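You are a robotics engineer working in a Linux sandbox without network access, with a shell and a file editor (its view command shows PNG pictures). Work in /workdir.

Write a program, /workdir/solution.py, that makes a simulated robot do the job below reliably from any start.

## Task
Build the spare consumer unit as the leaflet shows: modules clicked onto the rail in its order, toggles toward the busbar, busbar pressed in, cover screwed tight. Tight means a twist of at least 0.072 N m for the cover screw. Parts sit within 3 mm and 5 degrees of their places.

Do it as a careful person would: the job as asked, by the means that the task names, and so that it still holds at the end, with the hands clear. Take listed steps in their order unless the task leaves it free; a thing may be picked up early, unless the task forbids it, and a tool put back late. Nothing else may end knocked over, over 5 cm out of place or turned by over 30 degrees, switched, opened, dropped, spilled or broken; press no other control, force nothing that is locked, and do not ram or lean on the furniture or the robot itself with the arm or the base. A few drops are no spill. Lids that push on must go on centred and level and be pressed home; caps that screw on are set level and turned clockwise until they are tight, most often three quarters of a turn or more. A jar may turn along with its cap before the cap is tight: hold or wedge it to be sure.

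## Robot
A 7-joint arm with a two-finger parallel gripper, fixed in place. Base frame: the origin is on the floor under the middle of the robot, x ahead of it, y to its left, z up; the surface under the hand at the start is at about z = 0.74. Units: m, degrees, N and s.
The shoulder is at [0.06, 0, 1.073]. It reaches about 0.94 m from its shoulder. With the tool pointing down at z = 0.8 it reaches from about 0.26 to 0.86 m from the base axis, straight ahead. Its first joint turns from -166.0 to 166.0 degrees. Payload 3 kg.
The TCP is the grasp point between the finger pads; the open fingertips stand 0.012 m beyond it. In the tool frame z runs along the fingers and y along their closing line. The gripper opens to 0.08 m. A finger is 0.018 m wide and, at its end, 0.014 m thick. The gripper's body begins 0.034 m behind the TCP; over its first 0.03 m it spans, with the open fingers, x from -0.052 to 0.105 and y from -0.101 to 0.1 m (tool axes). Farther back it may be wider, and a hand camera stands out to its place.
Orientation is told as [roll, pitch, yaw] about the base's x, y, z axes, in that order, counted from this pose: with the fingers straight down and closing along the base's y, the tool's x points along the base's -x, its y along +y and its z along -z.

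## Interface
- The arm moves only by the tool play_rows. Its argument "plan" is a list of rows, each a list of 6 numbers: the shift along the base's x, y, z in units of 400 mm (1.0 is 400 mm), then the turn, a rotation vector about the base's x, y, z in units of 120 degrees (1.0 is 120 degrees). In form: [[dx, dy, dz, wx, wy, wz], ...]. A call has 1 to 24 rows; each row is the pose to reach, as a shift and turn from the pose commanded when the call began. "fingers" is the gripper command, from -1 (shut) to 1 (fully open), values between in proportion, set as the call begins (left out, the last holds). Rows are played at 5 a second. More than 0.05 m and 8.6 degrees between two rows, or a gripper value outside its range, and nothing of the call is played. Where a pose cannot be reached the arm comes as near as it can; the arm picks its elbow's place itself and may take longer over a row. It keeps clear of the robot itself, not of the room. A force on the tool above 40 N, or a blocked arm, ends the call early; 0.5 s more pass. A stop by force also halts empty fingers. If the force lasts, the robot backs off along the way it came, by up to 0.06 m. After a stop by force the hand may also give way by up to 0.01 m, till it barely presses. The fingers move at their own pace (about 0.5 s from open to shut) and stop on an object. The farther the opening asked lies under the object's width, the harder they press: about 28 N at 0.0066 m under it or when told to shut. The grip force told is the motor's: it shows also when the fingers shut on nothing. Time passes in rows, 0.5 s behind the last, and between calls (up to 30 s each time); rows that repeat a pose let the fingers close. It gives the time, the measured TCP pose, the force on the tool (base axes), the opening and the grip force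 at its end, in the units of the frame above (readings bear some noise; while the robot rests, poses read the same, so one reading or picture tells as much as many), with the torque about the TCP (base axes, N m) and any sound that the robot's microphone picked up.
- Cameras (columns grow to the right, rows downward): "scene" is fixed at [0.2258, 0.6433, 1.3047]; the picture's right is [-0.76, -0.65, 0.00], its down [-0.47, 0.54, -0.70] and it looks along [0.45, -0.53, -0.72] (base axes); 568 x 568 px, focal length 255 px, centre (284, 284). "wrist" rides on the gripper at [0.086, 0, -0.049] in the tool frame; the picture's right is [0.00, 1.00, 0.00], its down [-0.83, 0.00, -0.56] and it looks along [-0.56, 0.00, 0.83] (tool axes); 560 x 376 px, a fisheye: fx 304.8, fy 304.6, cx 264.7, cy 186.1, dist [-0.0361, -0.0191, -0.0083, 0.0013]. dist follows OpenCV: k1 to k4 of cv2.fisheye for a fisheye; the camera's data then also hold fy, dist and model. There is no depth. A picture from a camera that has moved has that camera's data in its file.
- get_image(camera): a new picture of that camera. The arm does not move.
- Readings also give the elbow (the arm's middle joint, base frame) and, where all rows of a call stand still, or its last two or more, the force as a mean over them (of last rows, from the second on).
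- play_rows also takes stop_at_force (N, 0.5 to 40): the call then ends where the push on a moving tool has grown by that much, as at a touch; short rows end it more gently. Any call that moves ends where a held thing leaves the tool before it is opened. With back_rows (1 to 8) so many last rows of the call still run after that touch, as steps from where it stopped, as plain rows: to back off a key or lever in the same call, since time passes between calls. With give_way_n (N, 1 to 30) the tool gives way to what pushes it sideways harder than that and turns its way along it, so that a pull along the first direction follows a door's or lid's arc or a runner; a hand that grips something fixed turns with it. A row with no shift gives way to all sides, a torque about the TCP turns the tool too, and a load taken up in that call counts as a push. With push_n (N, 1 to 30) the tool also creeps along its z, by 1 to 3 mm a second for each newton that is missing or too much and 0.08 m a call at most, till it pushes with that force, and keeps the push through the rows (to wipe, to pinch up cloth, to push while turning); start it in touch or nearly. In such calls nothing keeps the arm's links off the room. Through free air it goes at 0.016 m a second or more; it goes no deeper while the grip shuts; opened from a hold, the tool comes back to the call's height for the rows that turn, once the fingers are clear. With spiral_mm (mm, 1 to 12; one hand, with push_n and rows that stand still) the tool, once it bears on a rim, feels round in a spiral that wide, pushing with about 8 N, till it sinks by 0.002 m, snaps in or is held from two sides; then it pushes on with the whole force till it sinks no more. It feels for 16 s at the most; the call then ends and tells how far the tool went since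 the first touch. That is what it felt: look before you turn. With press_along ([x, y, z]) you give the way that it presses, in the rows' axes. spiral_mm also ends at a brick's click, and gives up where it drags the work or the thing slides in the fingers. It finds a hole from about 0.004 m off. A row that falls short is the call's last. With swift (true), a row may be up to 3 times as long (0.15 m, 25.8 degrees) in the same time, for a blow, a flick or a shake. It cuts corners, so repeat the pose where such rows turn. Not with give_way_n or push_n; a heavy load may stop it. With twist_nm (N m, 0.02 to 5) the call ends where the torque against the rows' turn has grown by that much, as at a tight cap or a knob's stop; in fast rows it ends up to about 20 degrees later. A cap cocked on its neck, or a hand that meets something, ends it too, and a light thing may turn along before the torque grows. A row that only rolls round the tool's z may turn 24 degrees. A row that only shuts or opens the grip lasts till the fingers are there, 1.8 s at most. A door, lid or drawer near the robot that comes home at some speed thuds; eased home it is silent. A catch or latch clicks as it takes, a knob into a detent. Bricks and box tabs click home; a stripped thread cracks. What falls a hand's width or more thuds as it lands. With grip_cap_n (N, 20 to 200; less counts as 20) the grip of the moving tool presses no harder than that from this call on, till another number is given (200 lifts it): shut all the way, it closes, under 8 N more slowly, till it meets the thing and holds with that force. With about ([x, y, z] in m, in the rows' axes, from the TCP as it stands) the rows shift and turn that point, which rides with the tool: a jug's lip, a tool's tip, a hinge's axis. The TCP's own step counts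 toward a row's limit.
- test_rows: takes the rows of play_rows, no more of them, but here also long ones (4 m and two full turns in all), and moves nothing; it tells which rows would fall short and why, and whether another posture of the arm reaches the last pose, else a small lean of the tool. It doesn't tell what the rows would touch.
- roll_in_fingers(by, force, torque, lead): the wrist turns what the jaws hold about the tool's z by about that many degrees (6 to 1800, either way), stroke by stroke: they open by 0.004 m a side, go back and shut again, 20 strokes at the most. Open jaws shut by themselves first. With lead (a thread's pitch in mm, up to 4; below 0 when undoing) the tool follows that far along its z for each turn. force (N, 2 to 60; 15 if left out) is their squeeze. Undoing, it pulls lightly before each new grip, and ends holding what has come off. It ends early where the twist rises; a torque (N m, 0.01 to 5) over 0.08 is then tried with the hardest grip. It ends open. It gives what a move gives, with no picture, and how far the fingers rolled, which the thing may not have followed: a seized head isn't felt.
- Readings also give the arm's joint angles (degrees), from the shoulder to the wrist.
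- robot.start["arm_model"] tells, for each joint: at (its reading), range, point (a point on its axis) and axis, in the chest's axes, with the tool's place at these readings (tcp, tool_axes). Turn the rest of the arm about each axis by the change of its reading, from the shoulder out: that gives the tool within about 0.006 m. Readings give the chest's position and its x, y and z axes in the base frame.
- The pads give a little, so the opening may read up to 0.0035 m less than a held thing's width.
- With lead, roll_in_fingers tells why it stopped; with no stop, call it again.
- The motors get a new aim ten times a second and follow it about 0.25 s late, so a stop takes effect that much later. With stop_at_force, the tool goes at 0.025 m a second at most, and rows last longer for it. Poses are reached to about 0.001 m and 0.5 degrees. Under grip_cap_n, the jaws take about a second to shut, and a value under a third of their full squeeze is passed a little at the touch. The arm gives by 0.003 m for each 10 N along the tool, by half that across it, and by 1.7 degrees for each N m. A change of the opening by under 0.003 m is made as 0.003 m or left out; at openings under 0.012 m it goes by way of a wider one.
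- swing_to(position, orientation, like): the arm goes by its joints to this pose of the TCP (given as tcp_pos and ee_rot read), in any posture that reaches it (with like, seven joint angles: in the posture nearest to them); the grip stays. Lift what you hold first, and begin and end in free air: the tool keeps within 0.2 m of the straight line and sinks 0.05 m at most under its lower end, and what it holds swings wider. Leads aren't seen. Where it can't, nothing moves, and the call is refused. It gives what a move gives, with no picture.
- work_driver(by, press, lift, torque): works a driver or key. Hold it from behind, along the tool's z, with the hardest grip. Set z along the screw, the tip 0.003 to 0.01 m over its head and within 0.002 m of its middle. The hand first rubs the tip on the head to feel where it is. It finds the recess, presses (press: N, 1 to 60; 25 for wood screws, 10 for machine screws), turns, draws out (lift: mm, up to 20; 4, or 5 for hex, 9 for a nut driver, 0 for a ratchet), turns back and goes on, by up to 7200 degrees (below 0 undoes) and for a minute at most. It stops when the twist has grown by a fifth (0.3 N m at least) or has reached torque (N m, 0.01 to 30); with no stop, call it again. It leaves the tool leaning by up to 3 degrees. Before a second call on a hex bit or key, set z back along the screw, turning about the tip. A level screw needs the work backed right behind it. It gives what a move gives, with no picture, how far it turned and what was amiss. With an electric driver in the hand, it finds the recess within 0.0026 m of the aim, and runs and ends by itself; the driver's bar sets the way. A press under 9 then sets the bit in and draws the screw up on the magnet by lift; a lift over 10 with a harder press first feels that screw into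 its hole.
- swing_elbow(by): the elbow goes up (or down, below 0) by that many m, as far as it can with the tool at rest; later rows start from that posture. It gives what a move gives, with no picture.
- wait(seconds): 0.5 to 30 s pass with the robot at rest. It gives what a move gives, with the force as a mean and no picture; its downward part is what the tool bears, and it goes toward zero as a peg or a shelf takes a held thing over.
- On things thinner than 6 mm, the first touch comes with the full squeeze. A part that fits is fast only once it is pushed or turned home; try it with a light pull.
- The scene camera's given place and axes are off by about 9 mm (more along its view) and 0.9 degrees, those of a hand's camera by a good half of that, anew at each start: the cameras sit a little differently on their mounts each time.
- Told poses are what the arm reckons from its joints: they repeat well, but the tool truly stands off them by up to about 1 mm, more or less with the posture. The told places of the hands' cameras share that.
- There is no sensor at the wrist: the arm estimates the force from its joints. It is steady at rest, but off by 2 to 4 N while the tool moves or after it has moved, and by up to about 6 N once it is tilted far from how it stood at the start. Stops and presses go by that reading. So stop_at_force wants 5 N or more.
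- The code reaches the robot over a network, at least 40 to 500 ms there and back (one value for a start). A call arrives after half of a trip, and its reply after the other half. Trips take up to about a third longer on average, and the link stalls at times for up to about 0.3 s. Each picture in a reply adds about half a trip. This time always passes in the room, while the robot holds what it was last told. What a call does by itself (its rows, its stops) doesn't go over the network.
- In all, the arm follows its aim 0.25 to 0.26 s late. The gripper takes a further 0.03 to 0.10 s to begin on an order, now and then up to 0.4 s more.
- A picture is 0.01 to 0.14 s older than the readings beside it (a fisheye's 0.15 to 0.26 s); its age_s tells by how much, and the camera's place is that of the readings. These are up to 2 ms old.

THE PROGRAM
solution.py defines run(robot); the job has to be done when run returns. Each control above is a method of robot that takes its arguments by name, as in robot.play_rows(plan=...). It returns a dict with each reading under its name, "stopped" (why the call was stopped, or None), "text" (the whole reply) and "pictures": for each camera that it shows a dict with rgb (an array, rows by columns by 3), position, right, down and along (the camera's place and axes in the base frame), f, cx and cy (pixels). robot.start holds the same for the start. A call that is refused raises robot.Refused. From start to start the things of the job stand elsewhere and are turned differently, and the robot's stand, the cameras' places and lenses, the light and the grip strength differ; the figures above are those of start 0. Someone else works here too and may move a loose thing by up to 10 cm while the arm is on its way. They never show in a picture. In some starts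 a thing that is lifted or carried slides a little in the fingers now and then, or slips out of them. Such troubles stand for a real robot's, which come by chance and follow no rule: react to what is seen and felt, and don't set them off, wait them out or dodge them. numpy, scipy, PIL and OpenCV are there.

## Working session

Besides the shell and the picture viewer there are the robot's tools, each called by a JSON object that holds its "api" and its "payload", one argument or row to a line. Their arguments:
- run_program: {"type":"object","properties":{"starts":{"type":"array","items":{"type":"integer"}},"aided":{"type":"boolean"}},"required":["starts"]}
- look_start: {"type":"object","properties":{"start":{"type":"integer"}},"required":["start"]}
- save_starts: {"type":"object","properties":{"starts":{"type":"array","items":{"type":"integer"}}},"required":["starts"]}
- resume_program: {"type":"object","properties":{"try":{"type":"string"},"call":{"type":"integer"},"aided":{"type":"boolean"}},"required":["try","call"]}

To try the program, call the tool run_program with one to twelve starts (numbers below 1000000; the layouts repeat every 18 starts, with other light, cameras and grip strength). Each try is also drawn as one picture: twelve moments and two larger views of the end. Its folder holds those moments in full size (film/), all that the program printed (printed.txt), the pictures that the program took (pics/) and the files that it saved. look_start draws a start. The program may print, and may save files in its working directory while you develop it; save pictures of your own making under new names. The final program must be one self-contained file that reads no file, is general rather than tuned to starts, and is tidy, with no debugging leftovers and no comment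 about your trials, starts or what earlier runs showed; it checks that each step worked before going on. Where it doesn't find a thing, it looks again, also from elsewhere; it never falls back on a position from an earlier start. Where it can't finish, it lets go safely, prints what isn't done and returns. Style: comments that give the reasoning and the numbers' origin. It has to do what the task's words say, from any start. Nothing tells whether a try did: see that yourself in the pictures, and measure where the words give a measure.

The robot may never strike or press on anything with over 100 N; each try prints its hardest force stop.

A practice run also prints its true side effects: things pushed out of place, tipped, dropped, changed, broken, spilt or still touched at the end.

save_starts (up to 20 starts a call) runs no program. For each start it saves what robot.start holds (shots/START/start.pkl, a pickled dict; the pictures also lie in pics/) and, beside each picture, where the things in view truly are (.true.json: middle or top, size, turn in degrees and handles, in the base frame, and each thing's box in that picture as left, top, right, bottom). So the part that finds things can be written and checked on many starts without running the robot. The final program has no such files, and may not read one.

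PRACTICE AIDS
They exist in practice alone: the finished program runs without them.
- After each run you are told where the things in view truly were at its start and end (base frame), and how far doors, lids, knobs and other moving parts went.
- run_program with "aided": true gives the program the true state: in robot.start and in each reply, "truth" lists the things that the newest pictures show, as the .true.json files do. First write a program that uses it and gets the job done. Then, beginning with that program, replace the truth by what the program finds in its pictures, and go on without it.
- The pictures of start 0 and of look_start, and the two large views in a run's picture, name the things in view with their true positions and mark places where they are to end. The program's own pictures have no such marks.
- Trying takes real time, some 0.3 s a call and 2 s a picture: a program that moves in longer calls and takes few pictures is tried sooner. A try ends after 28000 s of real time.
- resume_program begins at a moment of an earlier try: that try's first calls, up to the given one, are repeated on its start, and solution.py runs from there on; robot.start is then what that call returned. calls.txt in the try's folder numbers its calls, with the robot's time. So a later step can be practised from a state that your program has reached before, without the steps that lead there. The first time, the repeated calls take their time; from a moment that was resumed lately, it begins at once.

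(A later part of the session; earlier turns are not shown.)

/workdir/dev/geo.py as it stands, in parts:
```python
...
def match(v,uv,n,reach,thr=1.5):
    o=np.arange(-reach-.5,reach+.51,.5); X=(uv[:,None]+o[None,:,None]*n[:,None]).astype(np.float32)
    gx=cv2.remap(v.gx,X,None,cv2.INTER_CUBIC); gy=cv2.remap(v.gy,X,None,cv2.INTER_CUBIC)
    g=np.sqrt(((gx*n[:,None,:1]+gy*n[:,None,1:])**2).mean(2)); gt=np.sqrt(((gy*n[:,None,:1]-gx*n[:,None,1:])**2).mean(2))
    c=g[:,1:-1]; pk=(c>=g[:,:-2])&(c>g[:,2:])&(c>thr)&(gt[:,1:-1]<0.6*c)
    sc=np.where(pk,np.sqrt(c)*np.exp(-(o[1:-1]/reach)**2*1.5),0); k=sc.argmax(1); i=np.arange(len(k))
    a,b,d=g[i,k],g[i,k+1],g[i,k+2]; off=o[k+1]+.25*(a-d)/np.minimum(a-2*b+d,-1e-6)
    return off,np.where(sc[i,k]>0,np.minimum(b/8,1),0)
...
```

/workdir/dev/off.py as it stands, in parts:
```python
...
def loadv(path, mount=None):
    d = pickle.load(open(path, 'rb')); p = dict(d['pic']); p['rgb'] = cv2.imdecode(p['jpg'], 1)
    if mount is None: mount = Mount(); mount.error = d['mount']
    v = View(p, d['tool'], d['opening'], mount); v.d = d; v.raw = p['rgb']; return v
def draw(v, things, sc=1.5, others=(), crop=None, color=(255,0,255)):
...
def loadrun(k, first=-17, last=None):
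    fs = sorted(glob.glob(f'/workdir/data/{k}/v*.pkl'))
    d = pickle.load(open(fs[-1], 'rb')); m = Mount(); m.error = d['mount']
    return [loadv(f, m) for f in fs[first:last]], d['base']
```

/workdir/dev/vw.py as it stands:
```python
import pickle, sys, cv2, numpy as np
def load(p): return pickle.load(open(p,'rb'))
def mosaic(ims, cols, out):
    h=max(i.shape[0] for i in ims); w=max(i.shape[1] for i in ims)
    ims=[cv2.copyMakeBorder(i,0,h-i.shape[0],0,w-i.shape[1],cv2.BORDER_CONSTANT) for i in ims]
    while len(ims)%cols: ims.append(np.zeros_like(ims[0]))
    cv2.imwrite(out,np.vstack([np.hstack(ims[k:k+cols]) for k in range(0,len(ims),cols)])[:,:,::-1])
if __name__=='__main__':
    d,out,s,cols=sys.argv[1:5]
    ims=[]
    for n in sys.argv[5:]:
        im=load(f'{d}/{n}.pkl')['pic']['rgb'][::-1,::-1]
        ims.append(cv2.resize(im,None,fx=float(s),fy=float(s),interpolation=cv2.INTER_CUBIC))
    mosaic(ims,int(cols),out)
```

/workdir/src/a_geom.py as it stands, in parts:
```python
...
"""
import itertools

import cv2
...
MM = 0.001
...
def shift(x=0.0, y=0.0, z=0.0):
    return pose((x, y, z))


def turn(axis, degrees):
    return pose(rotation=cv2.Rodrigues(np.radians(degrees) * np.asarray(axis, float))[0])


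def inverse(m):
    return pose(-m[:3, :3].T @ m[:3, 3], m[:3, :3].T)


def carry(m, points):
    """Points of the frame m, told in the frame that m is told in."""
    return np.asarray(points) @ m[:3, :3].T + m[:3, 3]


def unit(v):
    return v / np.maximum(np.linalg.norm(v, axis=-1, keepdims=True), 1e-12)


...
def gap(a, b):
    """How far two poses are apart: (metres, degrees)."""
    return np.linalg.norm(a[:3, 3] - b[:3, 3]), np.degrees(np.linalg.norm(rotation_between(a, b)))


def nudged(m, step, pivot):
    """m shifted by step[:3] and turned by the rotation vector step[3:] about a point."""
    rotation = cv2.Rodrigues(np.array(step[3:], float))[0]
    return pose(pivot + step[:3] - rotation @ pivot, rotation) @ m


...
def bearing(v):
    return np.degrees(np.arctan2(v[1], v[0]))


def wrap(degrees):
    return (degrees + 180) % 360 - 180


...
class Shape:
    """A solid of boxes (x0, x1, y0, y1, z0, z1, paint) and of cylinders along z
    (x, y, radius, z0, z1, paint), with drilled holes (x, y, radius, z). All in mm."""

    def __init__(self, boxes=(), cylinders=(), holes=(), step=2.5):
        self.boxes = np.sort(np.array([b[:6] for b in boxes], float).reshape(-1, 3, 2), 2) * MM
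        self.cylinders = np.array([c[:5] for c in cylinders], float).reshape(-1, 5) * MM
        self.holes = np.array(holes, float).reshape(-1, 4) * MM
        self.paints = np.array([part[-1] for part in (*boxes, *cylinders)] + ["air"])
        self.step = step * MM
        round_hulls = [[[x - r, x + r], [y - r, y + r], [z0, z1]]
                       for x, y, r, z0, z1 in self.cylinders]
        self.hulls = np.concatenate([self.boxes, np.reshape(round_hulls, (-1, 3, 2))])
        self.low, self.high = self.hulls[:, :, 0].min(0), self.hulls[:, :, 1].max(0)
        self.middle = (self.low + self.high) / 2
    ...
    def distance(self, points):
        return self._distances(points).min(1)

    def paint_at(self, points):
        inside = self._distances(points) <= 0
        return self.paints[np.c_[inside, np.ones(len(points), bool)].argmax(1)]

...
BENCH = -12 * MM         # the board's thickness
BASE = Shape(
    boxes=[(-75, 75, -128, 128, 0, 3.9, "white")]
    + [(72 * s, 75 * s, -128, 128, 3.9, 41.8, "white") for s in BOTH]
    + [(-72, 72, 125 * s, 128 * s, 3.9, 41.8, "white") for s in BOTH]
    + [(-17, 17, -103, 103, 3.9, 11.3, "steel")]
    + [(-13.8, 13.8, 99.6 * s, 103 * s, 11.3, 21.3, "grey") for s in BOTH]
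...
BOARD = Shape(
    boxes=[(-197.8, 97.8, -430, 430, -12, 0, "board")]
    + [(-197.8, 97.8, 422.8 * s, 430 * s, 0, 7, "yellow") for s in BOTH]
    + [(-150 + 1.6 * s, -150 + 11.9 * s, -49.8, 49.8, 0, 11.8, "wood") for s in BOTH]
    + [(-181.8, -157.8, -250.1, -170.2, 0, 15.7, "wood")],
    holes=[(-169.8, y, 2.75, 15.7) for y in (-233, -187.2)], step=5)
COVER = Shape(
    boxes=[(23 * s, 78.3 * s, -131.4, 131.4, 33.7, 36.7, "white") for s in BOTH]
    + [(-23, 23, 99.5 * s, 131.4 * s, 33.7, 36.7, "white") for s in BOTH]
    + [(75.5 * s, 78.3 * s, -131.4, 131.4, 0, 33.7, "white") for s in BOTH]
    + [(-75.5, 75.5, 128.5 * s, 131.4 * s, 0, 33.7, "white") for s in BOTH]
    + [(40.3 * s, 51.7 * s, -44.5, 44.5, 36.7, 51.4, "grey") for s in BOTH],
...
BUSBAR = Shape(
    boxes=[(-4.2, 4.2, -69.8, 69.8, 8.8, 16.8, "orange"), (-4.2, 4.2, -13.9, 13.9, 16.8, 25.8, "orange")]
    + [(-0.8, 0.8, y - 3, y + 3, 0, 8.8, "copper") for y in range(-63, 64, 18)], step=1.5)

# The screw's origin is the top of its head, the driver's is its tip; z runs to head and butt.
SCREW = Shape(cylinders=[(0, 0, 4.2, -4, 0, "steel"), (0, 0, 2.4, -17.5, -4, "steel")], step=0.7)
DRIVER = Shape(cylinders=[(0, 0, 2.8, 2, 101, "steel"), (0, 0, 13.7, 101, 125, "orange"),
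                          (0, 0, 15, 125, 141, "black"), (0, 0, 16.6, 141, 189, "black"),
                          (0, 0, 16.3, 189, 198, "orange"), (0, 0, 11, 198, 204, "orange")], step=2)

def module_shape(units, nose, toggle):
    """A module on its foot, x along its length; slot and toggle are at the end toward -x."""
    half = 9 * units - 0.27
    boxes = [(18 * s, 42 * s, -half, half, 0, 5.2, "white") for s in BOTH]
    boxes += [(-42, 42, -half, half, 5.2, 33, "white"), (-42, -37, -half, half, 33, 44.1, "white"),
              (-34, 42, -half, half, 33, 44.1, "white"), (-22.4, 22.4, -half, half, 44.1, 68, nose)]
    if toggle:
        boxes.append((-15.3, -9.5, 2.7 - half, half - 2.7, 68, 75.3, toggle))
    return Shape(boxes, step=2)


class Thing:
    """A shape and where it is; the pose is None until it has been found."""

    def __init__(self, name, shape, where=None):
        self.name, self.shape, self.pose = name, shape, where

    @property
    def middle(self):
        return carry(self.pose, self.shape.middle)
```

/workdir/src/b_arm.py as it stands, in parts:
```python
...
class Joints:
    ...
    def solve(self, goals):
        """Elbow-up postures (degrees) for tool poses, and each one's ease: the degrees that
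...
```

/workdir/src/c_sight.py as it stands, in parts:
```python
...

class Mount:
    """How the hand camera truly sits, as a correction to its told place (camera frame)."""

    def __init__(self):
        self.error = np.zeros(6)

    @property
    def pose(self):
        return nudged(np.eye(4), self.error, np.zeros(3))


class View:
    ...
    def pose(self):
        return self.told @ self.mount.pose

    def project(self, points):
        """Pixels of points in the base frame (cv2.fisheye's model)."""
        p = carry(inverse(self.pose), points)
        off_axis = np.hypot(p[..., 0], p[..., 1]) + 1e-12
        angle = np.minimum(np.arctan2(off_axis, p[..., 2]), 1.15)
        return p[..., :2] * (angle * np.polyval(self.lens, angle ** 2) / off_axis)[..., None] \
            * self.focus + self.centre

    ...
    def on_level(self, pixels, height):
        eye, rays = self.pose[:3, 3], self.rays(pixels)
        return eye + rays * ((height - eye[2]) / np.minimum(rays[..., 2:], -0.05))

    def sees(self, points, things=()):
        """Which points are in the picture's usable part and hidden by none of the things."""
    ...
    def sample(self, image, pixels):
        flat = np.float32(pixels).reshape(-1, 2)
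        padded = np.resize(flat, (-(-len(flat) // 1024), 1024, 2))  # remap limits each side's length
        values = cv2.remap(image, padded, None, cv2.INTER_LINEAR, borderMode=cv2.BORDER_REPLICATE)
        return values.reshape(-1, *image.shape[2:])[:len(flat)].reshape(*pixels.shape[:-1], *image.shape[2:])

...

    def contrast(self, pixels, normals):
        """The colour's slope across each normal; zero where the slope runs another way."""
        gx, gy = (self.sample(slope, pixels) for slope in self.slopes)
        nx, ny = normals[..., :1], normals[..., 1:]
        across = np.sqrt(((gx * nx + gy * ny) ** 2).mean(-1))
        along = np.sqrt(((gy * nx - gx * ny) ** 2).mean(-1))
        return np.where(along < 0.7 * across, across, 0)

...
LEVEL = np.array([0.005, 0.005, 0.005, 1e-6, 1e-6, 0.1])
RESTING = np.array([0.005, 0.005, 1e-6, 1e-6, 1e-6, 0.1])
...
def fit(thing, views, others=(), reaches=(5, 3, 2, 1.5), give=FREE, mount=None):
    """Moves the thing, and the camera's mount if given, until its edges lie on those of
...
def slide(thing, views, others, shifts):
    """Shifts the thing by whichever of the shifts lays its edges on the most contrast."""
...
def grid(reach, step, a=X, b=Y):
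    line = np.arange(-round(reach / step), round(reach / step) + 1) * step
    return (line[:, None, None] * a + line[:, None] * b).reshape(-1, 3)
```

View /workdir/data/2/film.png

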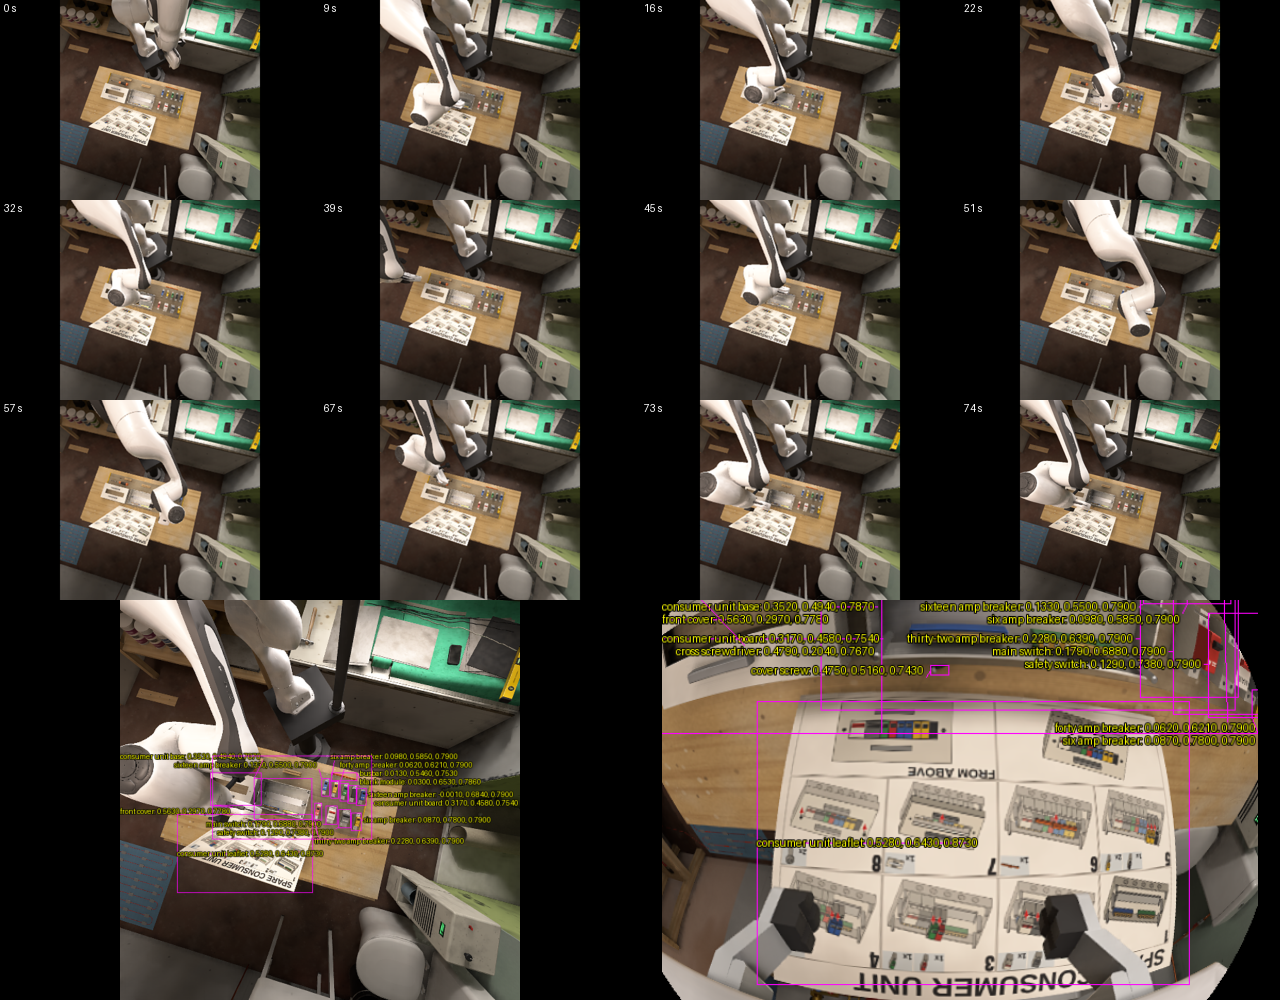

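```bash
cd /workdir && python3 - <<'E'
import re
s=open('src/c_sight.py').read()
s=s.replace('''class Mount:
    """How the hand camera truly sits, as a correction to its told place (camera frame)."""

    def __init__(self):
        self.error = np.zeros(6)
''','''# The paints' log(red / green) and log(blue / green) once the picture is balanced on white.
CHROMAS = {"ground": [(0.08, -0.13), (0.13, -0.27), (0.2, -0.4)], "plain": [(0.01, -0.01), (-0.03, 0.05)],
           "blue": [(-0.4, 0.5)], "green": [(-0.55, -0.38)], "red": [(0.9, -0.1)],
           "orange": [(0.48, -0.55)], "yellow": [(0.16, -1.0)]}


def paint_maps(rgb, white):
    """For each paint, how likely each pixel is to show it. Shade changes brightness by a
    factor of two, so that counts only for telling white, grey and black apart."""
    log = np.log((rgb + 4) / np.float32(white + 4))
    u, v, bright = log[..., 0] - log[..., 1], log[..., 2] - log[..., 1], log.max(2)
    maps = {}
    for paint, centres in CHROMAS.items():
        spreads = [0.045 + 0.2 * max(0, float(np.hypot(*c)) - 0.2) for c in centres]
        maps[paint] = sum(np.exp(-0.5 * ((u - a) ** 2 + (v - b) ** 2) / s ** 2) / s ** 2
                          for (a, b), s in zip(centres, spreads))
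    total = sum(maps.values()) + 0.01
    maps = {paint: like / total for paint, like in maps.items()}

    def above(level):
        return np.clip((bright - level) / 0.4 + 0.5, 0, 1)

    plain = maps["steel"] = maps.pop("plain")
    maps["white"] = plain * above(-1.0)
    maps["grey"] = plain * above(-1.6) * (1 - above(0.0))
    maps["black"] = np.maximum(plain * (1 - above(-0.7)), 1 - above(-1.3))
    return maps


class Mount:
    """What is learnt of the hand camera: how it truly sits, as a correction to its told
    place (camera frame), and how it renders white."""

    def __init__(self):
        self.error, self.white = np.zeros(6), None
''')
s=s.replace('''    def project(self, points):''','''    @functools.cached_property
    def paints(self):
        white = self.mount.white
        if white is None:  # the unit, its cover or the leaflet is then the brightest thing
            pixels = self.rgb[self.rgb.max(2) < 248]
            white = np.median(pixels[pixels[:, 2] >= np.percentile(pixels[:, 2], 96)], 0)
        return paint_maps(self.rgb, white)

    def project(self, points):''')
s=s.replace('''    def contrast(self, pixels, normals):''','''    def faces(self, thing, others):
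        """The pixels of the thing's faces that are turned to the camera, and their paints."""
        points = carry(thing.pose, thing.shape.skin)
        facing = (unit(self.pose[:3, 3] - points) * (thing.shape.normals @ thing.pose[:3, :3].T)).sum(1) > 0.4
        facing[facing] = self.sees(points[facing], (thing, *others))
        return self.project(points[facing]), thing.shape.skin_paints[facing]

    def contrast(self, pixels, normals):''')
s=s.replace('''        flat = np.float32(pixels).reshape(-1, 2)
''','''        flat = np.float32(pixels).reshape(-1, 2)
        if not len(flat):
            return np.zeros(pixels.shape[:-1] + image.shape[2:], np.float32)
''')
open('src/c_sight.py','w').write(s)
s=open('src/a_geom.py').read()
s=s.replace("import itertools\n","import functools\nimport itertools\n")
s=s.replace('''    def __init__(self, name, shape, where=None):
        self.name, self.shape, self.pose = name, shape, where
''','''    def __init__(self, name, shape, where=None):
        self.name, self.shape, self.pose = name, shape, where

    def placed(self, where):
        return Thing(self.name, self.shape, where)
''')
open('src/a_geom.py','w').write(s)
E
cat > src/d_find.py <<'E'
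# ---------------------------------------------------------------------------- finding things

def blobs(mask, smallest):
    count, labels, stats, _ = cv2.connectedComponentsWithStats(np.uint8(mask))
    return [np.argwhere(labels == k)[:, ::-1] for k in range(1, count) if stats[k, 4] >= smallest]


def find_base(view):
    """The unit's base in one picture, or None. Its green and its blue terminal strip lie
    108 mm apart, which makes a guess of each such pair; the edges then decide."""
    board_top = 0.74 - BENCH  # the task gives the bench's height roughly
    spots = {paint: [view.on_level(b, board_top + 0.014).mean(0) for b in blobs(view.paints[paint] > 0.5, 25)]
             for paint in ("green", "blue")}
    best, best_share = None, 0.45
    for green, blue in itertools.product(spots["green"], spots["blue"]):
        if abs(np.linalg.norm(green - blue) - 0.108) > 0.025:
            continue
        for skew in (0, -5, 5):
            base = Thing("base", BASE, pose((*(green + blue)[:2] / 2, board_top))
                         @ turn(Z, bearing(green - blue) - 90 + skew) @ shift(x=-0.056))
            slide(base, [view], (), grid(0.021, 0.0015))
            share = fit(base, [view], reaches=(5, 4, 3, 2, 1.5), give=LEVEL)
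            if share > best_share and view.sees(carry(base.pose, BASE.edges)).mean() > 0.6:
                best, best_share = base, share
    return best


def colour_match(thing, views, others):
    """How well the pictures show the thing's paints. Each paint counts alike, so that a
    small toggle of the wrong colour spoils the match."""
    found = {}
    for view in views:
        pixels, paints = view.faces(thing, others)
        for paint in set(paints) & set(view.paints):
            found.setdefault(paint, []).extend(view.sample(view.paints[paint], pixels[paints == paint]))
    means = [np.mean(values) for values in found.values()]
    return float(np.exp(np.log(np.add(means, 0.01)).mean())) if means else 0.0


def best_views(thing, views, others, count):
    """The views that show the most of the thing, from nearest."""
    def worth(view):
        seen = view.sees(carry(thing.pose, thing.shape.skin[::5]), others).mean()
        return seen ** 2 / np.linalg.norm(view.pose[:3, 3] - thing.middle) ** 2
    return sorted(views, key=worth, reverse=True)[:count]


def lowered(shape, rotation):
    """The shape, turned so, as it rests on level ground with its middle over the origin."""
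    x, y, _ = carry(rotation, shape.middle)
    return shift(-x, -y, -carry(rotation, shape.edges)[:, 2].min()) @ rotation


class Plan:
    """The pictures thrown onto level planes over a part of the board frame. On the plane
    of a thing's top face all of them agree about its paint; elsewhere they smear."""

    def __init__(self, views, frame, area, cell, hiders=()):
        self.views, self.frame, self.cell, self.hiders = views, frame, cell, hiders
        self.cells = np.stack(np.meshgrid(np.arange(*area[:2], cell), np.arange(*area[2:], cell),
                                          [0.0], indexing="ij"), -1)[:, :, 0]
        self.sights = {}

    def level(self, paint, height):
        if height not in self.sights:
            points = carry(self.frame, self.cells.reshape(-1, 3) + height * Z)
            self.sights[height] = []
            for view in self.views:
                steepness = unit(view.pose[:3, 3] - points)[:, 2]
                seen = np.flatnonzero(view.sees(points, self.hiders))
                self.sights[height].append((view, seen, view.project(points[seen]), steepness[seen] ** 4))
        total, weights = np.zeros((2, self.cells[..., 0].size), np.float32)
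        for view, seen, pixels, weight in self.sights[height]:
            total[seen] += weight * view.sample(view.paints[paint], pixels)
            weights[seen] += weight
        return (total / (weights + 0.05)).reshape(self.cells.shape[:2])

    def guesses(self, shape, rest, count):
        """The likeliest poses for a shape that rests so: where its top faces are filled
        with their paints and the rim around them is not."""
        spots = grid(shape.radius + 3 * self.cell, self.cell)
        size = int(np.sqrt(len(spots)))
        eye = Z * 20.0  # far enough for the rays to be parallel
        rays = unit(spots - eye)
        depth = shape.depth(carry(inverse(rest), eye), rays @ rest[:3, :3])
        tops = eye + rays * (np.minimum(depth, 21)[:, None] + 0.05 * MM)
        paints = shape.paint_at(carry(inverse(rest), tops))
        heights = np.round(tops[:, 2] / (4 * self.cell)) * 4 * self.cell
        layers = []
        for paint, height in sorted(set(zip(paints, heights))):
            face = np.float32((paints == paint) & (heights == height)).reshape(size, size)
            if paint in self.views[0].paints and face.sum() > 3:
                rim = cv2.dilate(face, np.ones((5, 5))) * (paints != paint).reshape(size, size)
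                layers.append(((face / face.sum() - 0.7 * rim / max(rim.sum(), 1)), np.sqrt(face.sum()),
                               self.level(paint, height)))
        yaws = np.arange(0, 360, 10)
        merit = np.zeros((len(yaws), *self.cells.shape[:2]), np.float32)
        for k, yaw in enumerate(yaws):
            spin = cv2.getRotationMatrix2D((size // 2, size // 2), float(yaw), 1)
            for kernel, weight, level in layers:
                merit[k] += weight * cv2.filter2D(level, -1, cv2.warpAffine(kernel, spin, (size, size)),
                                                  borderType=cv2.BORDER_CONSTANT)
        merit /= sum(weight for _, weight, _ in layers)
        found = []
        for _ in range(count):
            k, i, j = np.unravel_index(merit.argmax(), merit.shape)
            found.append((merit[k, i, j], self.frame @ pose(self.cells[i, j]) @ turn(Z, yaws[k]) @ rest))
            near = np.linalg.norm(self.cells - self.cells[i, j], axis=2) < 0.6 * shape.radius
            merit[(np.abs(wrap(yaws - yaws[k])) <= 40)[:, None, None] & near] = -1
        return found
E
cat > /tmp/a.py <<'E'
from off import *
for k in range(18):
    out=[]
    for f in sorted(glob.glob(f'/workdir/data/{k}/v*.pkl'))[:3]:
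        v=loadv(f,Mount()); b=find_base(v); out.append(None if b is None else b.pose[:2,3].round(3).tolist())
    print(k,out)
E
./o /tmp/a.py
```

```text
0 [[0.604, 0.25], [0.603, 0.25], [0.602, 0.25]]
1 [[0.352, 0.573], [0.355, 0.573], [0.352, 0.571]]
2 [[0.358, 0.493], [0.356, 0.491], [0.359, 0.493]]
3 [[0.599, 0.199], [0.601, 0.201], [0.597, 0.2]]
4 [[0.357, 0.49], [0.352, 0.489], [0.351, 0.488]]
5 [[0.599, 0.199], [0.596, 0.2], [0.599, 0.2]]
6 [None, None, [0.567, -0.283]]
7 [[0.36, 0.564], [0.358, 0.559], [0.361, 0.564]]
8 [[0.36, 0.557], [0.358, 0.558], [0.36, 0.56]]
9 [[0.421, 0.556], [0.423, 0.557], [0.422, 0.557]]
10 [[0.594, 0.196], [0.594, 0.197], [0.596, 0.197]]
11 [[0.392, 0.526], [0.39, 0.525], [0.388, 0.523]]
12 [None, None, [0.645, 0.256]]
13 [[0.427, 0.561], [0.42, 0.561], [0.42, 0.561]]
14 [[0.317, 0.527], None, [0.313, 0.526]]
15 [[0.389, 0.535], [0.39, 0.533], [0.391, 0.533]]
16 [[0.317, 0.525], [0.319, 0.526], [0.319, 0.526]]
17 [[0.56, 0.493], [0.559, 0.495], [0.559, 0.496]]
```

```bash
cd /workdir && cat >> src/d_find.py <<'E'


def ground_under(point, frame):
    """The height of the board or of the bench at a point, in the board frame."""
    local = carry(inverse(frame), point)
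    return np.where((local[..., :2] > BOARD.low[:2]).all(-1) & (local[..., :2] < BOARD.high[:2]).all(-1), 0.0, BENCH)


def measure(thing, views, others, frame, reaches=(6, 4, 3, 2, 1.5)):
    """Fits a thing that is about in place. Where it turns out to lie flat on the ground,
    that is taken as exact. Gives a merit: 0.3 to 0.8 for a true fit, less for a false one."""
    views = best_views(thing, views, others, 5)
    share = fit(thing, views, others, reaches)
    local = inverse(frame) @ thing.pose
    for rotation in thing.shape.rests:
        spin = local[:3, :3] @ rotation[:3, :3].T
        middle = carry(local, thing.shape.middle)
        flat = thing.placed(frame @ pose((*middle[:2], ground_under(thing.middle, frame)))
                            @ turn(Z, bearing(spin[:, 0])) @ lowered(thing.shape, rotation))
        metres, degrees = gap(flat.pose, thing.pose)
        if metres < 4 * MM and degrees < 8:
            flat_share = fit(flat, views, others, (2, 1.5), RESTING)
            if flat_share > 0.9 * share:
                thing.pose, share = flat.pose, flat_share
    return share * colour_match(thing, views, others)


def overlap(thing, others):
    """Whether a thing would reach more than 3 mm into any of the others."""
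    points = carry(thing.pose, thing.shape.skin[::3])
    return any(np.linalg.norm(o.middle - thing.middle) < o.shape.radius + thing.shape.radius
               and min(o.shape.distance(carry(inverse(o.pose), points)).min(),
                       thing.shape.distance(carry(inverse(thing.pose) @ o.pose, o.shape.skin[::3])).min()) < -3 * MM
               for o in others)


def find(thing, plan, others, tries=8):
    """The best fit of a thing among a plan's guesses: (merit, pose)."""
    guesses = [g for rotation in thing.shape.rests
               for g in plan.guesses(thing.shape, lowered(thing.shape, rotation), 8)]
    guesses = [thing.placed(shift(z=float(ground_under(carry(where, thing.shape.middle), plan.frame))) @ where)
               for _, where in sorted(guesses, key=lambda g: -g[0])]
    best = (0.0, None)
    for guess in itertools.islice((g for g in guesses if not overlap(g, others)), tries):
        slide(guess, best_views(guess, plan.views, others, 4), others, grid(0.008, 0.001))
        merit = measure(guess, plan.views, others, plan.frame)
        if merit > best[0] and not overlap(guess, others):
            best = (merit, guess.pose)
    return best
E
python3 - <<'E'
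s=open('/workdir/src/a_geom.py').read()
s=s.replace('''    (x, y, radius, z0, z1, paint), with drilled holes (x, y, radius, z). All in mm."""

    def __init__(self, boxes=(), cylinders=(), holes=(), step=2.5):''','''    (x, y, radius, z0, z1, paint), with drilled holes (x, y, radius, z). All in mm.
    It can rest on level ground when turned about its x by any of the angles in rests."""

    def __init__(self, boxes=(), cylinders=(), holes=(), step=2.5, rests=(0,)):
        self.rests = [turn(X, angle) for angle in rests]''')
s=s.replace('''for y in range(-63, 64, 18)], step=1.5)''','''for y in range(-63, 64, 18)], step=1.5)
BUSBAR.rests = [turn(Y, 90)]''')
s=s.replace('''(0, 0, 2.4, -17.5, -4, "steel")], step=0.7)''','''(0, 0, 2.4, -17.5, -4, "steel")], step=0.7, rests=(82,))''')
s=s.replace('''(0, 0, 11, 198, 204, "orange")], step=2)''','''(0, 0, 11, 198, 204, "orange")], step=2, rests=(90,))''')
s=s.replace("return Shape(boxes, step=2)","return Shape(boxes, step=2, rests=(0, 90, -90))")
open('/workdir/src/a_geom.py','w').write(s)
E
cat >> dev/off.py <<'E'

def setwhite(views, B):
    base = Thing('base', BASE, B); w = []
    for v in views:
        px, pa = v.faces(base, ()); w.append(v.sample(v.rgb, px[pa == 'white']))
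    w = np.vstack(w); w = w[w.max(1) < 248]
    views[0].mount.white = np.median(w / w[:, 1:2], 0) * np.percentile(w[:, 1], 80)
def tell(t, B):
    if t.pose is None: return 'none'
    l = inverse(B) @ t.pose; m = carry(l, t.shape.middle) * 1000
    return f"({m[0]:.1f},{m[1]:.1f},{m[2]:.1f}) up{np.round(l[2,:3],2).tolist()} yaw{bearing(l[:3,0] if abs(l[2,0])<.7 else l[:3,1]):.0f}"
E
cat > dev/f1.py <<'E'
from off import *
S={n:module_shape(*a) for n,a in dict(red=(1,'red','black'),green=(1,'green','black'),blue=(1,'blue','black'),yellow=(1,'yellow','black'),main=(2,'white','red'),safety=(2,'grey','black'),blank=(1,'black',None)).items()}
S.update(cover=COVER,driver=DRIVER,busbar=BUSBAR)
for k in map(int,sys.argv[1:]):
    t0=time.time()
    views,B=loadrun(k,-17,-1); setwhite(views[:7],B); views=views[7:]
    known=[Thing('base',BASE,B),Thing('board',BOARD,B)]
    plan=Plan(views,B,(-.28,.2,-.52,.52),.003)
    for n in 'cover driver red green blue blue yellow yellow main safety blank busbar'.split():
        t=Thing(n,S[n]); t1=time.time()
        m,t.pose=find(t,plan,known)
        print(k,n,round(m,2),tell(t,B),round(time.time()-t1,1))
        if t.pose is not None: known.append(t)
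    print(k,'time',round(time.time()-t0,1))
    pickle.dump([(t.name,t.pose) for t in known],open(f'/workdir/data/things{k}.pkl','wb'))
    mosaic([draw(views[i],known[2:],1.5,known[:2]) for i in (1,2,4,6)],2,f'/workdir/pics/f{k}.png')
E
./o f1.py 8
```

```text
8 cover 0.83 (10.8,-288.2,25.7) up[-0.0, -0.0, 1.0] yaw0 1.9
8 driver 0.04 (-114.9,-188.3,18.5) up[-0.0, 1.0, 0.01] yaw1 1.8
8 red 0.48 (14.5,190.1,37.7) up[0.0, -0.0, 1.0] yaw0 2.0
8 green 0.51 (-115.3,295.2,37.6) up[-0.0, 0.0, 1.0] yaw0 1.8
8 blue 0.58 (-115.1,194.9,37.6) up[0.0, -0.0, 1.0] yaw0 1.8
8 blue 0.49 (-115.5,385.2,37.6) up[-0.0, 0.0, 1.0] yaw0 1.9
8 yellow 0.59 (-115.3,244.9,37.7) up[0.0, -0.0, 1.0] yaw-0 1.8
8 yellow 0.41 (14.5,390.0,37.6) up[-0.0, 0.0, 1.0] yaw0 1.9
8 main 0.72 (-15.3,251.7,17.7) up[-0.0, -1.0, -0.0] yaw151 2.0
8 safety 0.64 (58.2,344.4,17.7) up[-0.0, -1.0, -0.0] yaw81 1.7
8 blank 0.59 (-115.5,340.1,34.0) up[-0.0, 0.0, 1.0] yaw0 1.7
8 busbar 0.12 (-197.4,82.0,4.2) up[-1.0, 0.0, 0.0] yaw81 0.5
8 time 21.0
```

View /workdir/pics/f8.png

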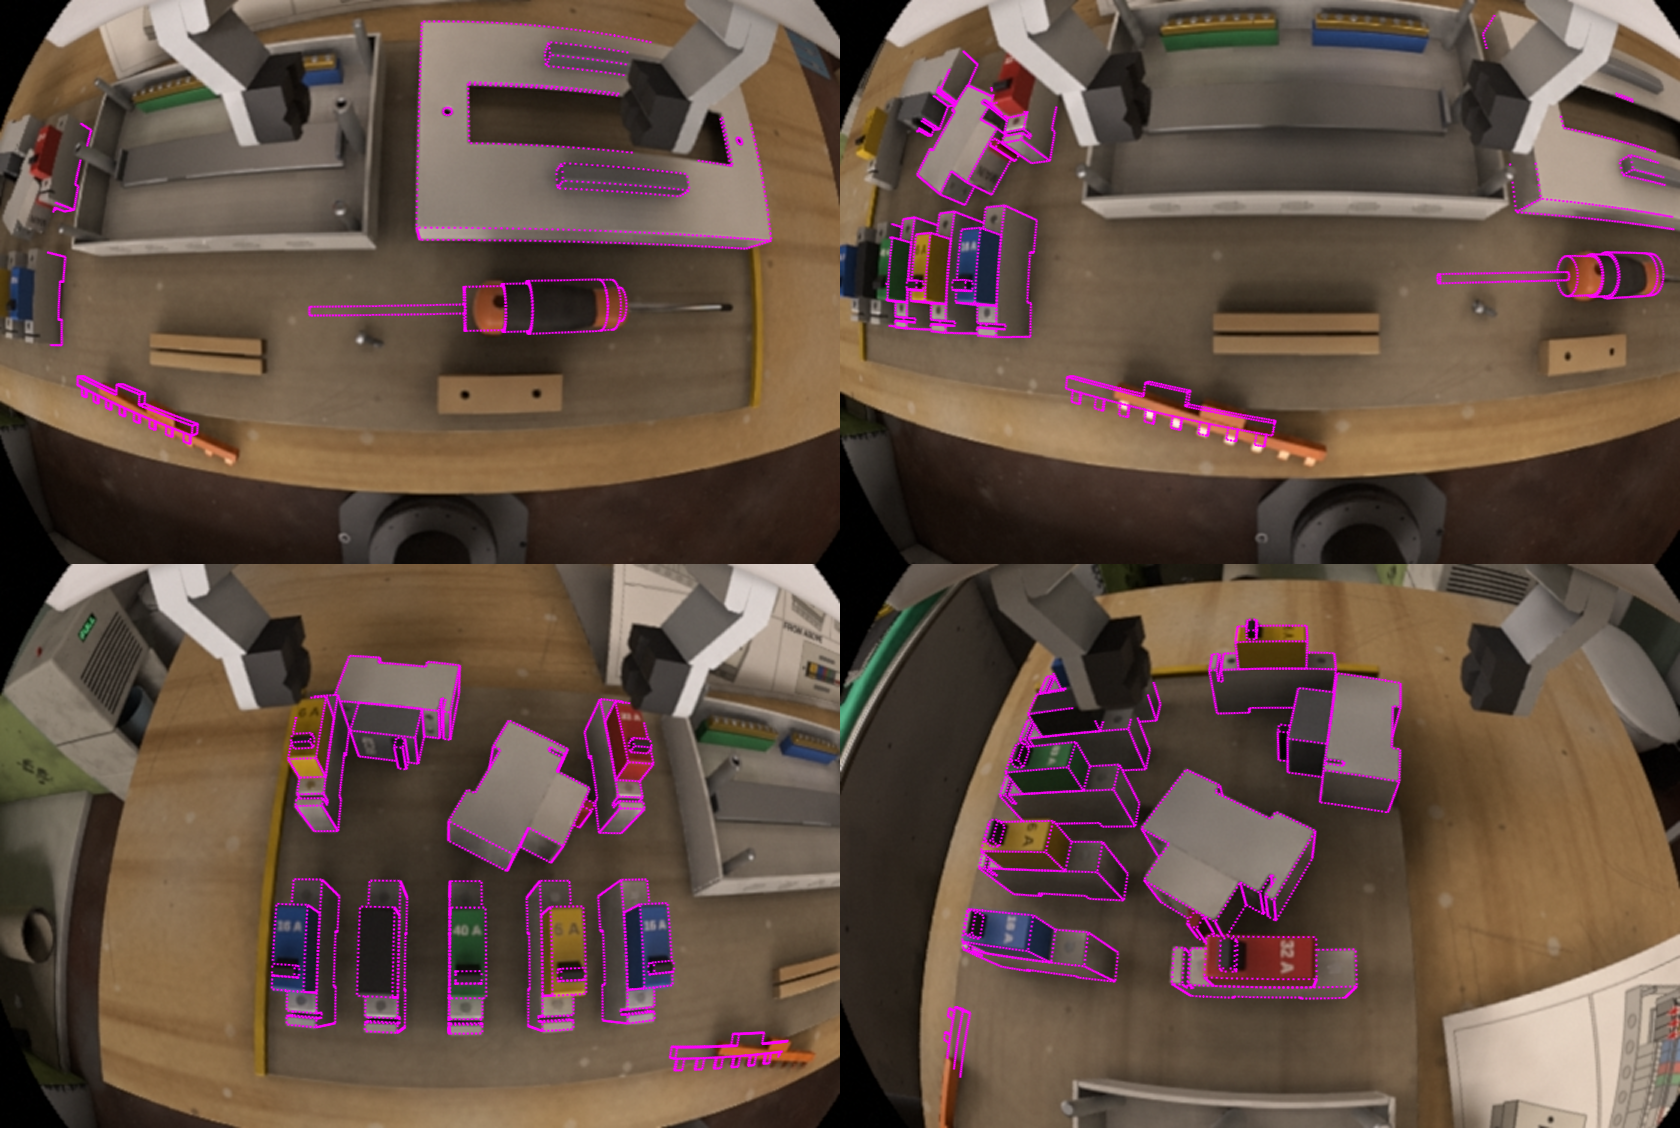

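```bash
cd /workdir && python3 - <<'E'
s=open('src/d_find.py').read()
i=s.index('def measure(')
s=s[:i]+'''def soak(thing, views, others):
    """Moves a thing until its faces lie within the patches of their paints. That is
    coarser than fitting edges, but draws it in from much further off."""
    probes = np.diag([0.0005] * 3 + [0.01] * 3)
    for _ in range(2):
        parts = []
        for view in views:
            points, paints = view.faces(thing, others)
            parts += [(view, view.distances(paint), carry(inverse(thing.pose), points[paints == paint][::3]))
                      for paint in set(paints) & set(view.paints)]
        if not parts:
            return

        def misses(step):
            where = nudged(thing.pose, step, thing.middle)
            return np.concatenate([v.sample(far, v.project(carry(where, p))) for v, far, p in parts])

        for _ in range(6):
            miss = misses(np.zeros(6))
            slope = np.stack([misses(p) - misses(-p) for p in probes], 1) / 2
            weighted = slope.T / (1 + miss / 3)
            step = np.linalg.solve(weighted @ slope + 0.05 * np.eye(6), -weighted @ miss)
            thing.pose = nudged(thing.pose, 1.5 * probes @ step, thing.middle)


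def measure(thing, views, others, frame):
    """Fits a thing that is about in place. It is taken to lie flat on the ground unless
    another pose fits clearly better. Gives a merit: 0.3 to 0.8 for a true fit."""
    views = best_views(thing, views, others, 5)
    reaches = (6, 4, 3, 2, 1.5)
    local = inverse(frame) @ thing.pose
    spot = pose((*carry(local, thing.shape.middle)[:2], ground_under(thing.middle, frame)))
    merit = fit(thing, views, others, reaches) * colour_match(thing, views, others)
    points = carry(thing.pose, thing.shape.skin)
    if (carry(inverse(frame), points)[:, 2] - ground_under(points, frame) < -3 * MM).mean() > 0.02:
        merit = 0.0
    for rotation in thing.shape.rests:
        spin = local[:3, :3] @ rotation[:3, :3].T
        if spin[2, 2] > 0.96:
            flat = thing.placed(frame @ spot @ turn(Z, bearing(spin[:, 0])) @ lowered(thing.shape, rotation))
            flat_merit = fit(flat, views, others, reaches, RESTING) * colour_match(flat, views, others)
            if flat_merit > 0.9 * merit:
                thing.pose, merit = flat.pose, flat_merit
    return merit


'''+s[s.index('def overlap('):s.index('def find(')]+'''def find(thing, plan, others):
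    """The best fit of a thing among a plan's guesses: (merit, pose)."""
    guesses = [g for rotation in thing.shape.rests
               for g in plan.guesses(thing.shape, lowered(thing.shape, rotation), 8)]
    guesses = [thing.placed(shift(z=float(ground_under(carry(where, thing.shape.middle), plan.frame))) @ where)
               for _, where in sorted(guesses, key=lambda g: -g[0])]
    guesses = list(itertools.islice((g for g in guesses if not overlap(g, others)), 6))
    fits = [(0.0, None)]

    def weigh(guess):
        merit = measure(guess, plan.views, others, plan.frame)
        fits.append((merit * (not overlap(guess, others)), guess.pose))

    for guess in guesses:
        guess = guess.placed(guess.pose)
        slide(guess, best_views(guess, plan.views, others, 4), others, grid(0.008, 0.001))
        weigh(guess)
    if max(merit for merit, _ in fits) < 0.4:  # it may lean on something
        for guess, roll in itertools.product(guesses[:3], (0, -45, 45, -90, 90)):
            length = guess.pose[:3, np.argmax(thing.shape.high - thing.shape.low)]
            guess = guess.placed(nudged(guess.pose, np.r_[0, 0, 0, np.radians(roll) * length], guess.middle))
            soak(guess, best_views(guess, plan.views, others, 5), others)
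            weigh(guess)
    return max(fits, key=lambda f: f[0])
'''
s=s.replace('''        pixels, paints = view.faces(thing, others)
        for paint in set(paints) & set(view.paints):
            found.setdefault(paint, []).extend(view.sample(view.paints[paint], pixels[paints == paint]))''','''        points, paints = view.faces(thing, others)
        for paint in set(paints) & set(view.paints):
            pixels = view.project(points[paints == paint])
            found.setdefault(paint, []).extend(view.sample(view.paints[paint], pixels))''')
open('src/d_find.py','w').write(s)
s=open('src/c_sight.py').read()
s=s.replace('''"""The pixels of the thing's faces that are turned to the camera, and their paints."""''','''"""Points on the thing's faces that the picture shows well, and their paints."""''')
s=s.replace("return self.project(points[facing]), thing","return points[facing], thing")
s=s.replace('''    def project(self, points):''','''    def distances(self, paint):
        """For each pixel, how many pixels away the paint shows."""
        return cv2.distanceTransform(np.uint8(self.paints[paint] < 0.4), cv2.DIST_L2, 5)

    def project(self, points):''')
open('src/c_sight.py','w').write(s)
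s=open('src/a_geom.py').read()
s=s.replace("rests=(90,)","rests=(87,)")
open('src/a_geom.py','w').write(s)
s=open('dev/off.py').read()
s=s.replace("px, pa = v.faces(base, ()); w.append(v.sample(v.rgb, px[pa == 'white']))","px, pa = v.faces(base, ()); w.append(v.sample(v.rgb, v.project(px[pa == 'white'])))")
open('dev/off.py','w').write(s)
E
export OMP_NUM_THREADS=1; (./o f1.py 0 1 2 3 4 5 6 7 8 > /tmp/o1 &  ./o f1.py 9 10 11 12 13 15 16 17 > /tmp/o2; wait); cat /tmp/o1 /tmp/o2 | awk '$2=="time"||$2=="busbar"||$2=="driver"||$2=="main"||$2=="safety"||$2=="blank"||$3<0.45'
```

```text
0 driver 0.26 (-116.8,-293.1,14.6) up[-0.0, 1.0, 0.05] yaw179 5.3
0 green 0.42 (-114.2,295.1,37.6) up[0.0, 0.0, 1.0] yaw0 2.0
0 main 0.6 (16.4,260.1,37.6) up[0.0, -0.0, 1.0] yaw-1 1.9
0 safety 0.77 (42.7,338.4,17.7) up[-0.0, -1.0, -0.0] yaw23 2.3
0 blank 0.54 (-113.4,340.2,34.0) up[-0.0, 0.0, 1.0] yaw-0 1.8
0 busbar 0.56 (-148.8,-66.3,4.2) up[-1.0, -0.0, 0.0] yaw-6 1.3
0 time 27.3
1 driver 0.29 (-116.5,-293.6,14.6) up[-0.0, 1.0, 0.05] yaw180 5.7
1 main 0.68 (15.5,260.0,37.6) up[0.0, -0.0, 1.0] yaw-0 1.9
1 safety 0.62 (15.5,330.0,37.6) up[0.0, 0.0, 1.0] yaw0 1.9
1 blank 0.78 (92.3,251.9,8.7) up[0.0, -1.0, 0.0] yaw91 1.7
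1 busbar 0.61 (-147.6,-94.3,4.2) up[-1.0, 0.0, -0.0] yaw-28 1.4
1 time 27.4
2 driver 0.28 (-114.7,-294.6,14.6) up[-0.0, 1.0, 0.05] yaw180 5.3
2 green 0.43 (-116.5,294.4,37.7) up[0.0, -0.0, 1.0] yaw0 2.1
2 main 0.54 (13.1,259.6,37.6) up[-0.0, -0.0, 1.0] yaw0 1.5
2 safety 0.53 (13.0,329.8,37.6) up[0.0, 0.0, 1.0] yaw1 2.2
2 blank 0.48 (-116.6,339.5,34.0) up[0.0, 0.0, 1.0] yaw-0 1.7
2 busbar 0.0 none 0.2
2 time 26.4
3 driver 0.3 (-115.2,-294.4,14.6) up[0.0, 1.0, 0.05] yaw180 5.1
3 main 0.74 (88.2,258.0,17.7) up[0.0, -1.0, -0.0] yaw7 1.9
3 safety 0.59 (14.1,330.0,37.7) up[0.0, 0.0, 1.0] yaw0 2.1
3 blank 0.63 (-191.6,316.1,8.7) up[0.0, -1.0, 0.0] yaw57 1.8
3 busbar 0.49 (-162.8,89.3,4.2) up[-1.0, 0.0, -0.0] yaw66 1.3
3 time 27.0
4 driver 0.3 (-114.6,-294.4,14.6) up[-0.0, 1.0, 0.05] yaw-180 5.0
4 main 0.68 (17.7,246.7,17.7) up[0.0, -1.0, -0.0] yaw10 1.8
4 safety 0.75 (22.0,322.9,17.7) up[-0.0, -1.0, -0.0] yaw-6 1.9
4 blank 0.52 (-115.5,339.8,34.0) up[0.0, 0.0, 1.0] yaw-0 1.4
4 busbar 0.62 (-171.4,84.2,4.2) up[-1.0, 0.0, -0.0] yaw-24 0.9
4 time 25.5
5 driver 0.24 (-112.4,-295.2,14.6) up[-0.0, 1.0, 0.05] yaw-179 4.8
5 green 0.4 (-116.5,294.8,37.6) up[-0.0, 0.0, 1.0] yaw-0 5.1
5 yellow 0.39 (-116.5,244.6,37.6) up[-0.0, -0.0, 1.0] yaw0 4.9
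5 main 0.46 (-17.6,265.3,17.7) up[-0.0, -1.0, -0.0] yaw180 1.8
5 safety 0.48 (12.5,329.9,37.7) up[0.0, -0.0, 1.0] yaw-0 1.9
5 blank 0.57 (-182.1,344.4,7.5) up[-0.01, -1.0, 0.03] yaw17 1.6
5 busbar 0.48 (-172.5,-72.1,7.9) up[-1.0, 0.0, 0.09] yaw121 1.4
5 time 30.9
6 driver 0.26 (-115.3,-294.4,14.6) up[-0.0, 1.0, 0.05] yaw180 4.3
6 main 0.66 (14.4,259.5,37.6) up[0.0, -0.0, 1.0] yaw0 1.6
6 safety 0.62 (14.4,329.7,37.6) up[0.0, 0.0, 1.0] yaw1 1.9
6 blank 0.58 (-115.4,339.6,34.0) up[-0.0, 0.0, 1.0] yaw-0 1.6
6 busbar 0.61 (-116.7,85.4,4.2) up[-1.0, -0.0, 0.0] yaw112 1.5
6 time 24.4
7 driver 0.26 (-115.4,-294.1,14.6) up[-0.0, 1.0, 0.05] yaw180 5.0
7 main 0.6 (14.3,259.9,37.6) up[0.0, -0.0, 1.0] yaw-0 1.7
7 safety 0.51 (14.1,330.0,37.6) up[0.0, 0.0, 1.0] yaw0 1.7
7 blank 0.48 (-116.0,340.0,34.0) up[-0.0, -0.0, 1.0] yaw0 1.5
7 busbar 0.51 (-169.7,-127.1,4.2) up[-1.0, 0.0, -0.0] yaw-20 1.0
7 time 23.5
8 driver 0.26 (-114.5,-294.0,14.6) up[-0.0, 1.0, 0.05] yaw-180 5.1
8 main 0.72 (-15.3,251.7,17.7) up[-0.0, -1.0, -0.0] yaw151 1.9
8 safety 0.64 (58.2,344.4,17.7) up[0.0, -1.0, -0.0] yaw81 1.8
8 blank 0.59 (-115.5,340.1,34.0) up[-0.0, 0.0, 1.0] yaw0 1.6
8 busbar 0.59 (-208.2,47.2,0.7) up[-0.94, 0.1, 0.33] yaw73 2.0
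8 time 25.6
9 driver 0.06 (-87.2,-194.4,25.0) up[-1.0, 0.02, -0.07] yaw-18 5.7
9 green 0.36 (-113.3,295.7,37.6) up[0.0, -0.0, 1.0] yaw-0 6.0
9 blue 0.42 (-112.2,385.8,37.7) up[0.0, 0.0, 1.0] yaw0 2.1
9 blue 0.39 (-114.6,195.9,37.7) up[0.0, 0.0, 1.0] yaw-0 6.5
9 yellow 0.39 (-113.2,245.6,37.7) up[0.0, -0.0, 1.0] yaw0 6.2
9 yellow 0.4 (-113.1,245.6,37.7) up[0.0, -0.0, 1.0] yaw0 6.2
9 main 0.69 (68.2,244.4,17.7) up[-0.0, -1.0, -0.0] yaw142 2.0
9 safety 0.53 (17.6,330.4,37.7) up[0.0, 0.0, 1.0] yaw-0 2.1
9 blank 0.39 (-112.1,340.7,34.0) up[-0.0, 0.0, 1.0] yaw-0 4.5
9 busbar 0.44 (-189.1,-19.7,5.4) up[-0.99, -0.01, 0.11] yaw-85 4.0
9 time 49.3
10 driver 0.28 (-114.1,-294.2,14.6) up[-0.0, 1.0, 0.05] yaw-180 5.0
10 green 0.41 (-115.8,294.8,37.6) up[0.0, -0.0, 1.0] yaw-0 2.0
10 main 0.66 (92.2,250.2,17.7) up[-0.0, -1.0, 0.0] yaw-154 2.0
10 safety 0.57 (14.0,329.9,37.6) up[0.0, -0.0, 1.0] yaw-0 2.4
10 blank 0.45 (-116.5,339.9,34.0) up[0.0, 0.0, 1.0] yaw0 1.7
10 busbar 0.56 (-159.7,105.8,5.7) up[-1.0, -0.01, -0.06] yaw-62 1.8
10 time 28.3
11 driver 0.27 (-116.5,-293.7,14.6) up[0.0, 1.0, 0.05] yaw180 5.2
11 green 0.44 (-114.5,295.0,37.6) up[0.0, 0.0, 1.0] yaw-0 2.1
11 main 0.72 (77.3,254.2,17.7) up[-0.0, -1.0, -0.0] yaw172 2.1
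11 safety 0.7 (-12.3,293.1,17.7) up[0.0, -1.0, 0.0] yaw-63 2.5
11 blank 0.54 (-114.2,340.1,34.0) up[-0.0, 0.0, 1.0] yaw-0 1.7
11 busbar 0.55 (-208.3,-103.4,1.6) up[-0.97, 0.13, -0.22] yaw-59 2.2
11 time 28.3
12 driver 0.24 (-116.2,-293.4,14.6) up[-0.0, 1.0, 0.05] yaw179 5.2
12 main 0.63 (15.8,260.1,37.6) up[0.0, 0.0, 1.0] yaw0 1.3
12 safety 0.67 (16.0,330.0,37.6) up[0.0, 0.0, 1.0] yaw-0 1.8
12 blank 0.59 (-114.1,340.3,34.0) up[0.0, -0.0, 1.0] yaw0 1.5
12 busbar 0.64 (-187.5,39.7,4.2) up[-1.0, -0.0, -0.0] yaw-111 1.0
12 time 25.3
13 driver 0.27 (-115.4,-293.9,14.6) up[0.0, 1.0, 0.05] yaw180 5.1
13 green 0.41 (-115.3,295.0,37.6) up[0.0, -0.0, 1.0] yaw-0 1.8
13 main 0.56 (14.4,260.1,37.6) up[0.0, -0.0, 1.0] yaw0 1.4
13 safety 0.63 (14.4,329.9,37.6) up[0.0, 0.0, 1.0] yaw-0 1.9
13 blank 0.5 (-115.4,340.1,34.0) up[-0.0, 0.0, 1.0] yaw0 1.5
13 busbar 0.0 none 0.1
13 time 23.2
15 driver 0.22 (-113.1,-295.5,14.6) up[-0.0, 1.0, 0.05] yaw-180 4.4
15 red 0.4 (11.9,189.2,37.6) up[0.0, -0.0, 1.0] yaw1 5.4
15 green 0.31 (-116.8,294.5,37.7) up[0.0, -0.0, 1.0] yaw0 5.3
15 yellow 0.37 (-117.4,244.5,37.6) up[0.0, 0.0, 1.0] yaw0 6.0
15 main 0.5 (57.6,271.3,17.7) up[0.0, -1.0, -0.0] yaw9 1.8
15 safety 0.44 (-27.5,287.8,17.7) up[-0.0, -1.0, 0.0] yaw-103 2.0
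15 blank 0.34 (-117.7,339.6,34.0) up[0.0, 0.0, 1.0] yaw-0 4.1
15 busbar 0.0 none 0.1
15 time 37.0
16 driver 0.26 (-114.4,-294.1,14.6) up[-0.0, 1.0, 0.05] yaw-180 4.4
16 red 0.43 (13.8,189.7,37.7) up[0.0, -0.0, 1.0] yaw1 1.9
16 green 0.4 (-115.6,294.8,37.6) up[0.0, -0.0, 1.0] yaw0 1.7
16 yellow 0.42 (-115.7,244.7,37.7) up[0.0, 0.0, 1.0] yaw-0 1.7
16 yellow 0.43 (-115.6,244.9,37.7) up[0.0, 0.0, 1.0] yaw-0 1.8
16 main 0.58 (13.9,259.7,37.6) up[0.0, -0.0, 1.0] yaw0 1.8
16 safety 0.5 (14.0,329.7,37.6) up[0.0, 0.0, 1.0] yaw0 2.0
16 blank 0.55 (79.7,378.3,34.0) up[0.0, 0.0, 1.0] yaw92 1.4
16 busbar 0.63 (-186.3,37.1,4.2) up[-1.0, -0.0, -0.0] yaw61 1.0
16 time 23.8
17 driver 0.34 (-115.8,-294.7,12.1) up[-0.0, 1.0, 0.05] yaw179 4.9
17 main 0.67 (15.0,260.0,37.6) up[0.0, -0.0, 1.0] yaw-0 1.8
17 safety 0.83 (66.5,322.1,17.7) up[0.0, -1.0, 0.0] yaw1 2.0
17 blank 0.56 (-115.1,340.2,34.0) up[-0.0, 0.0, 1.0] yaw0 1.5
17 busbar 0.67 (-187.5,104.1,4.2) up[-1.0, -0.0, -0.0] yaw99 1.2
17 time 23.8
```

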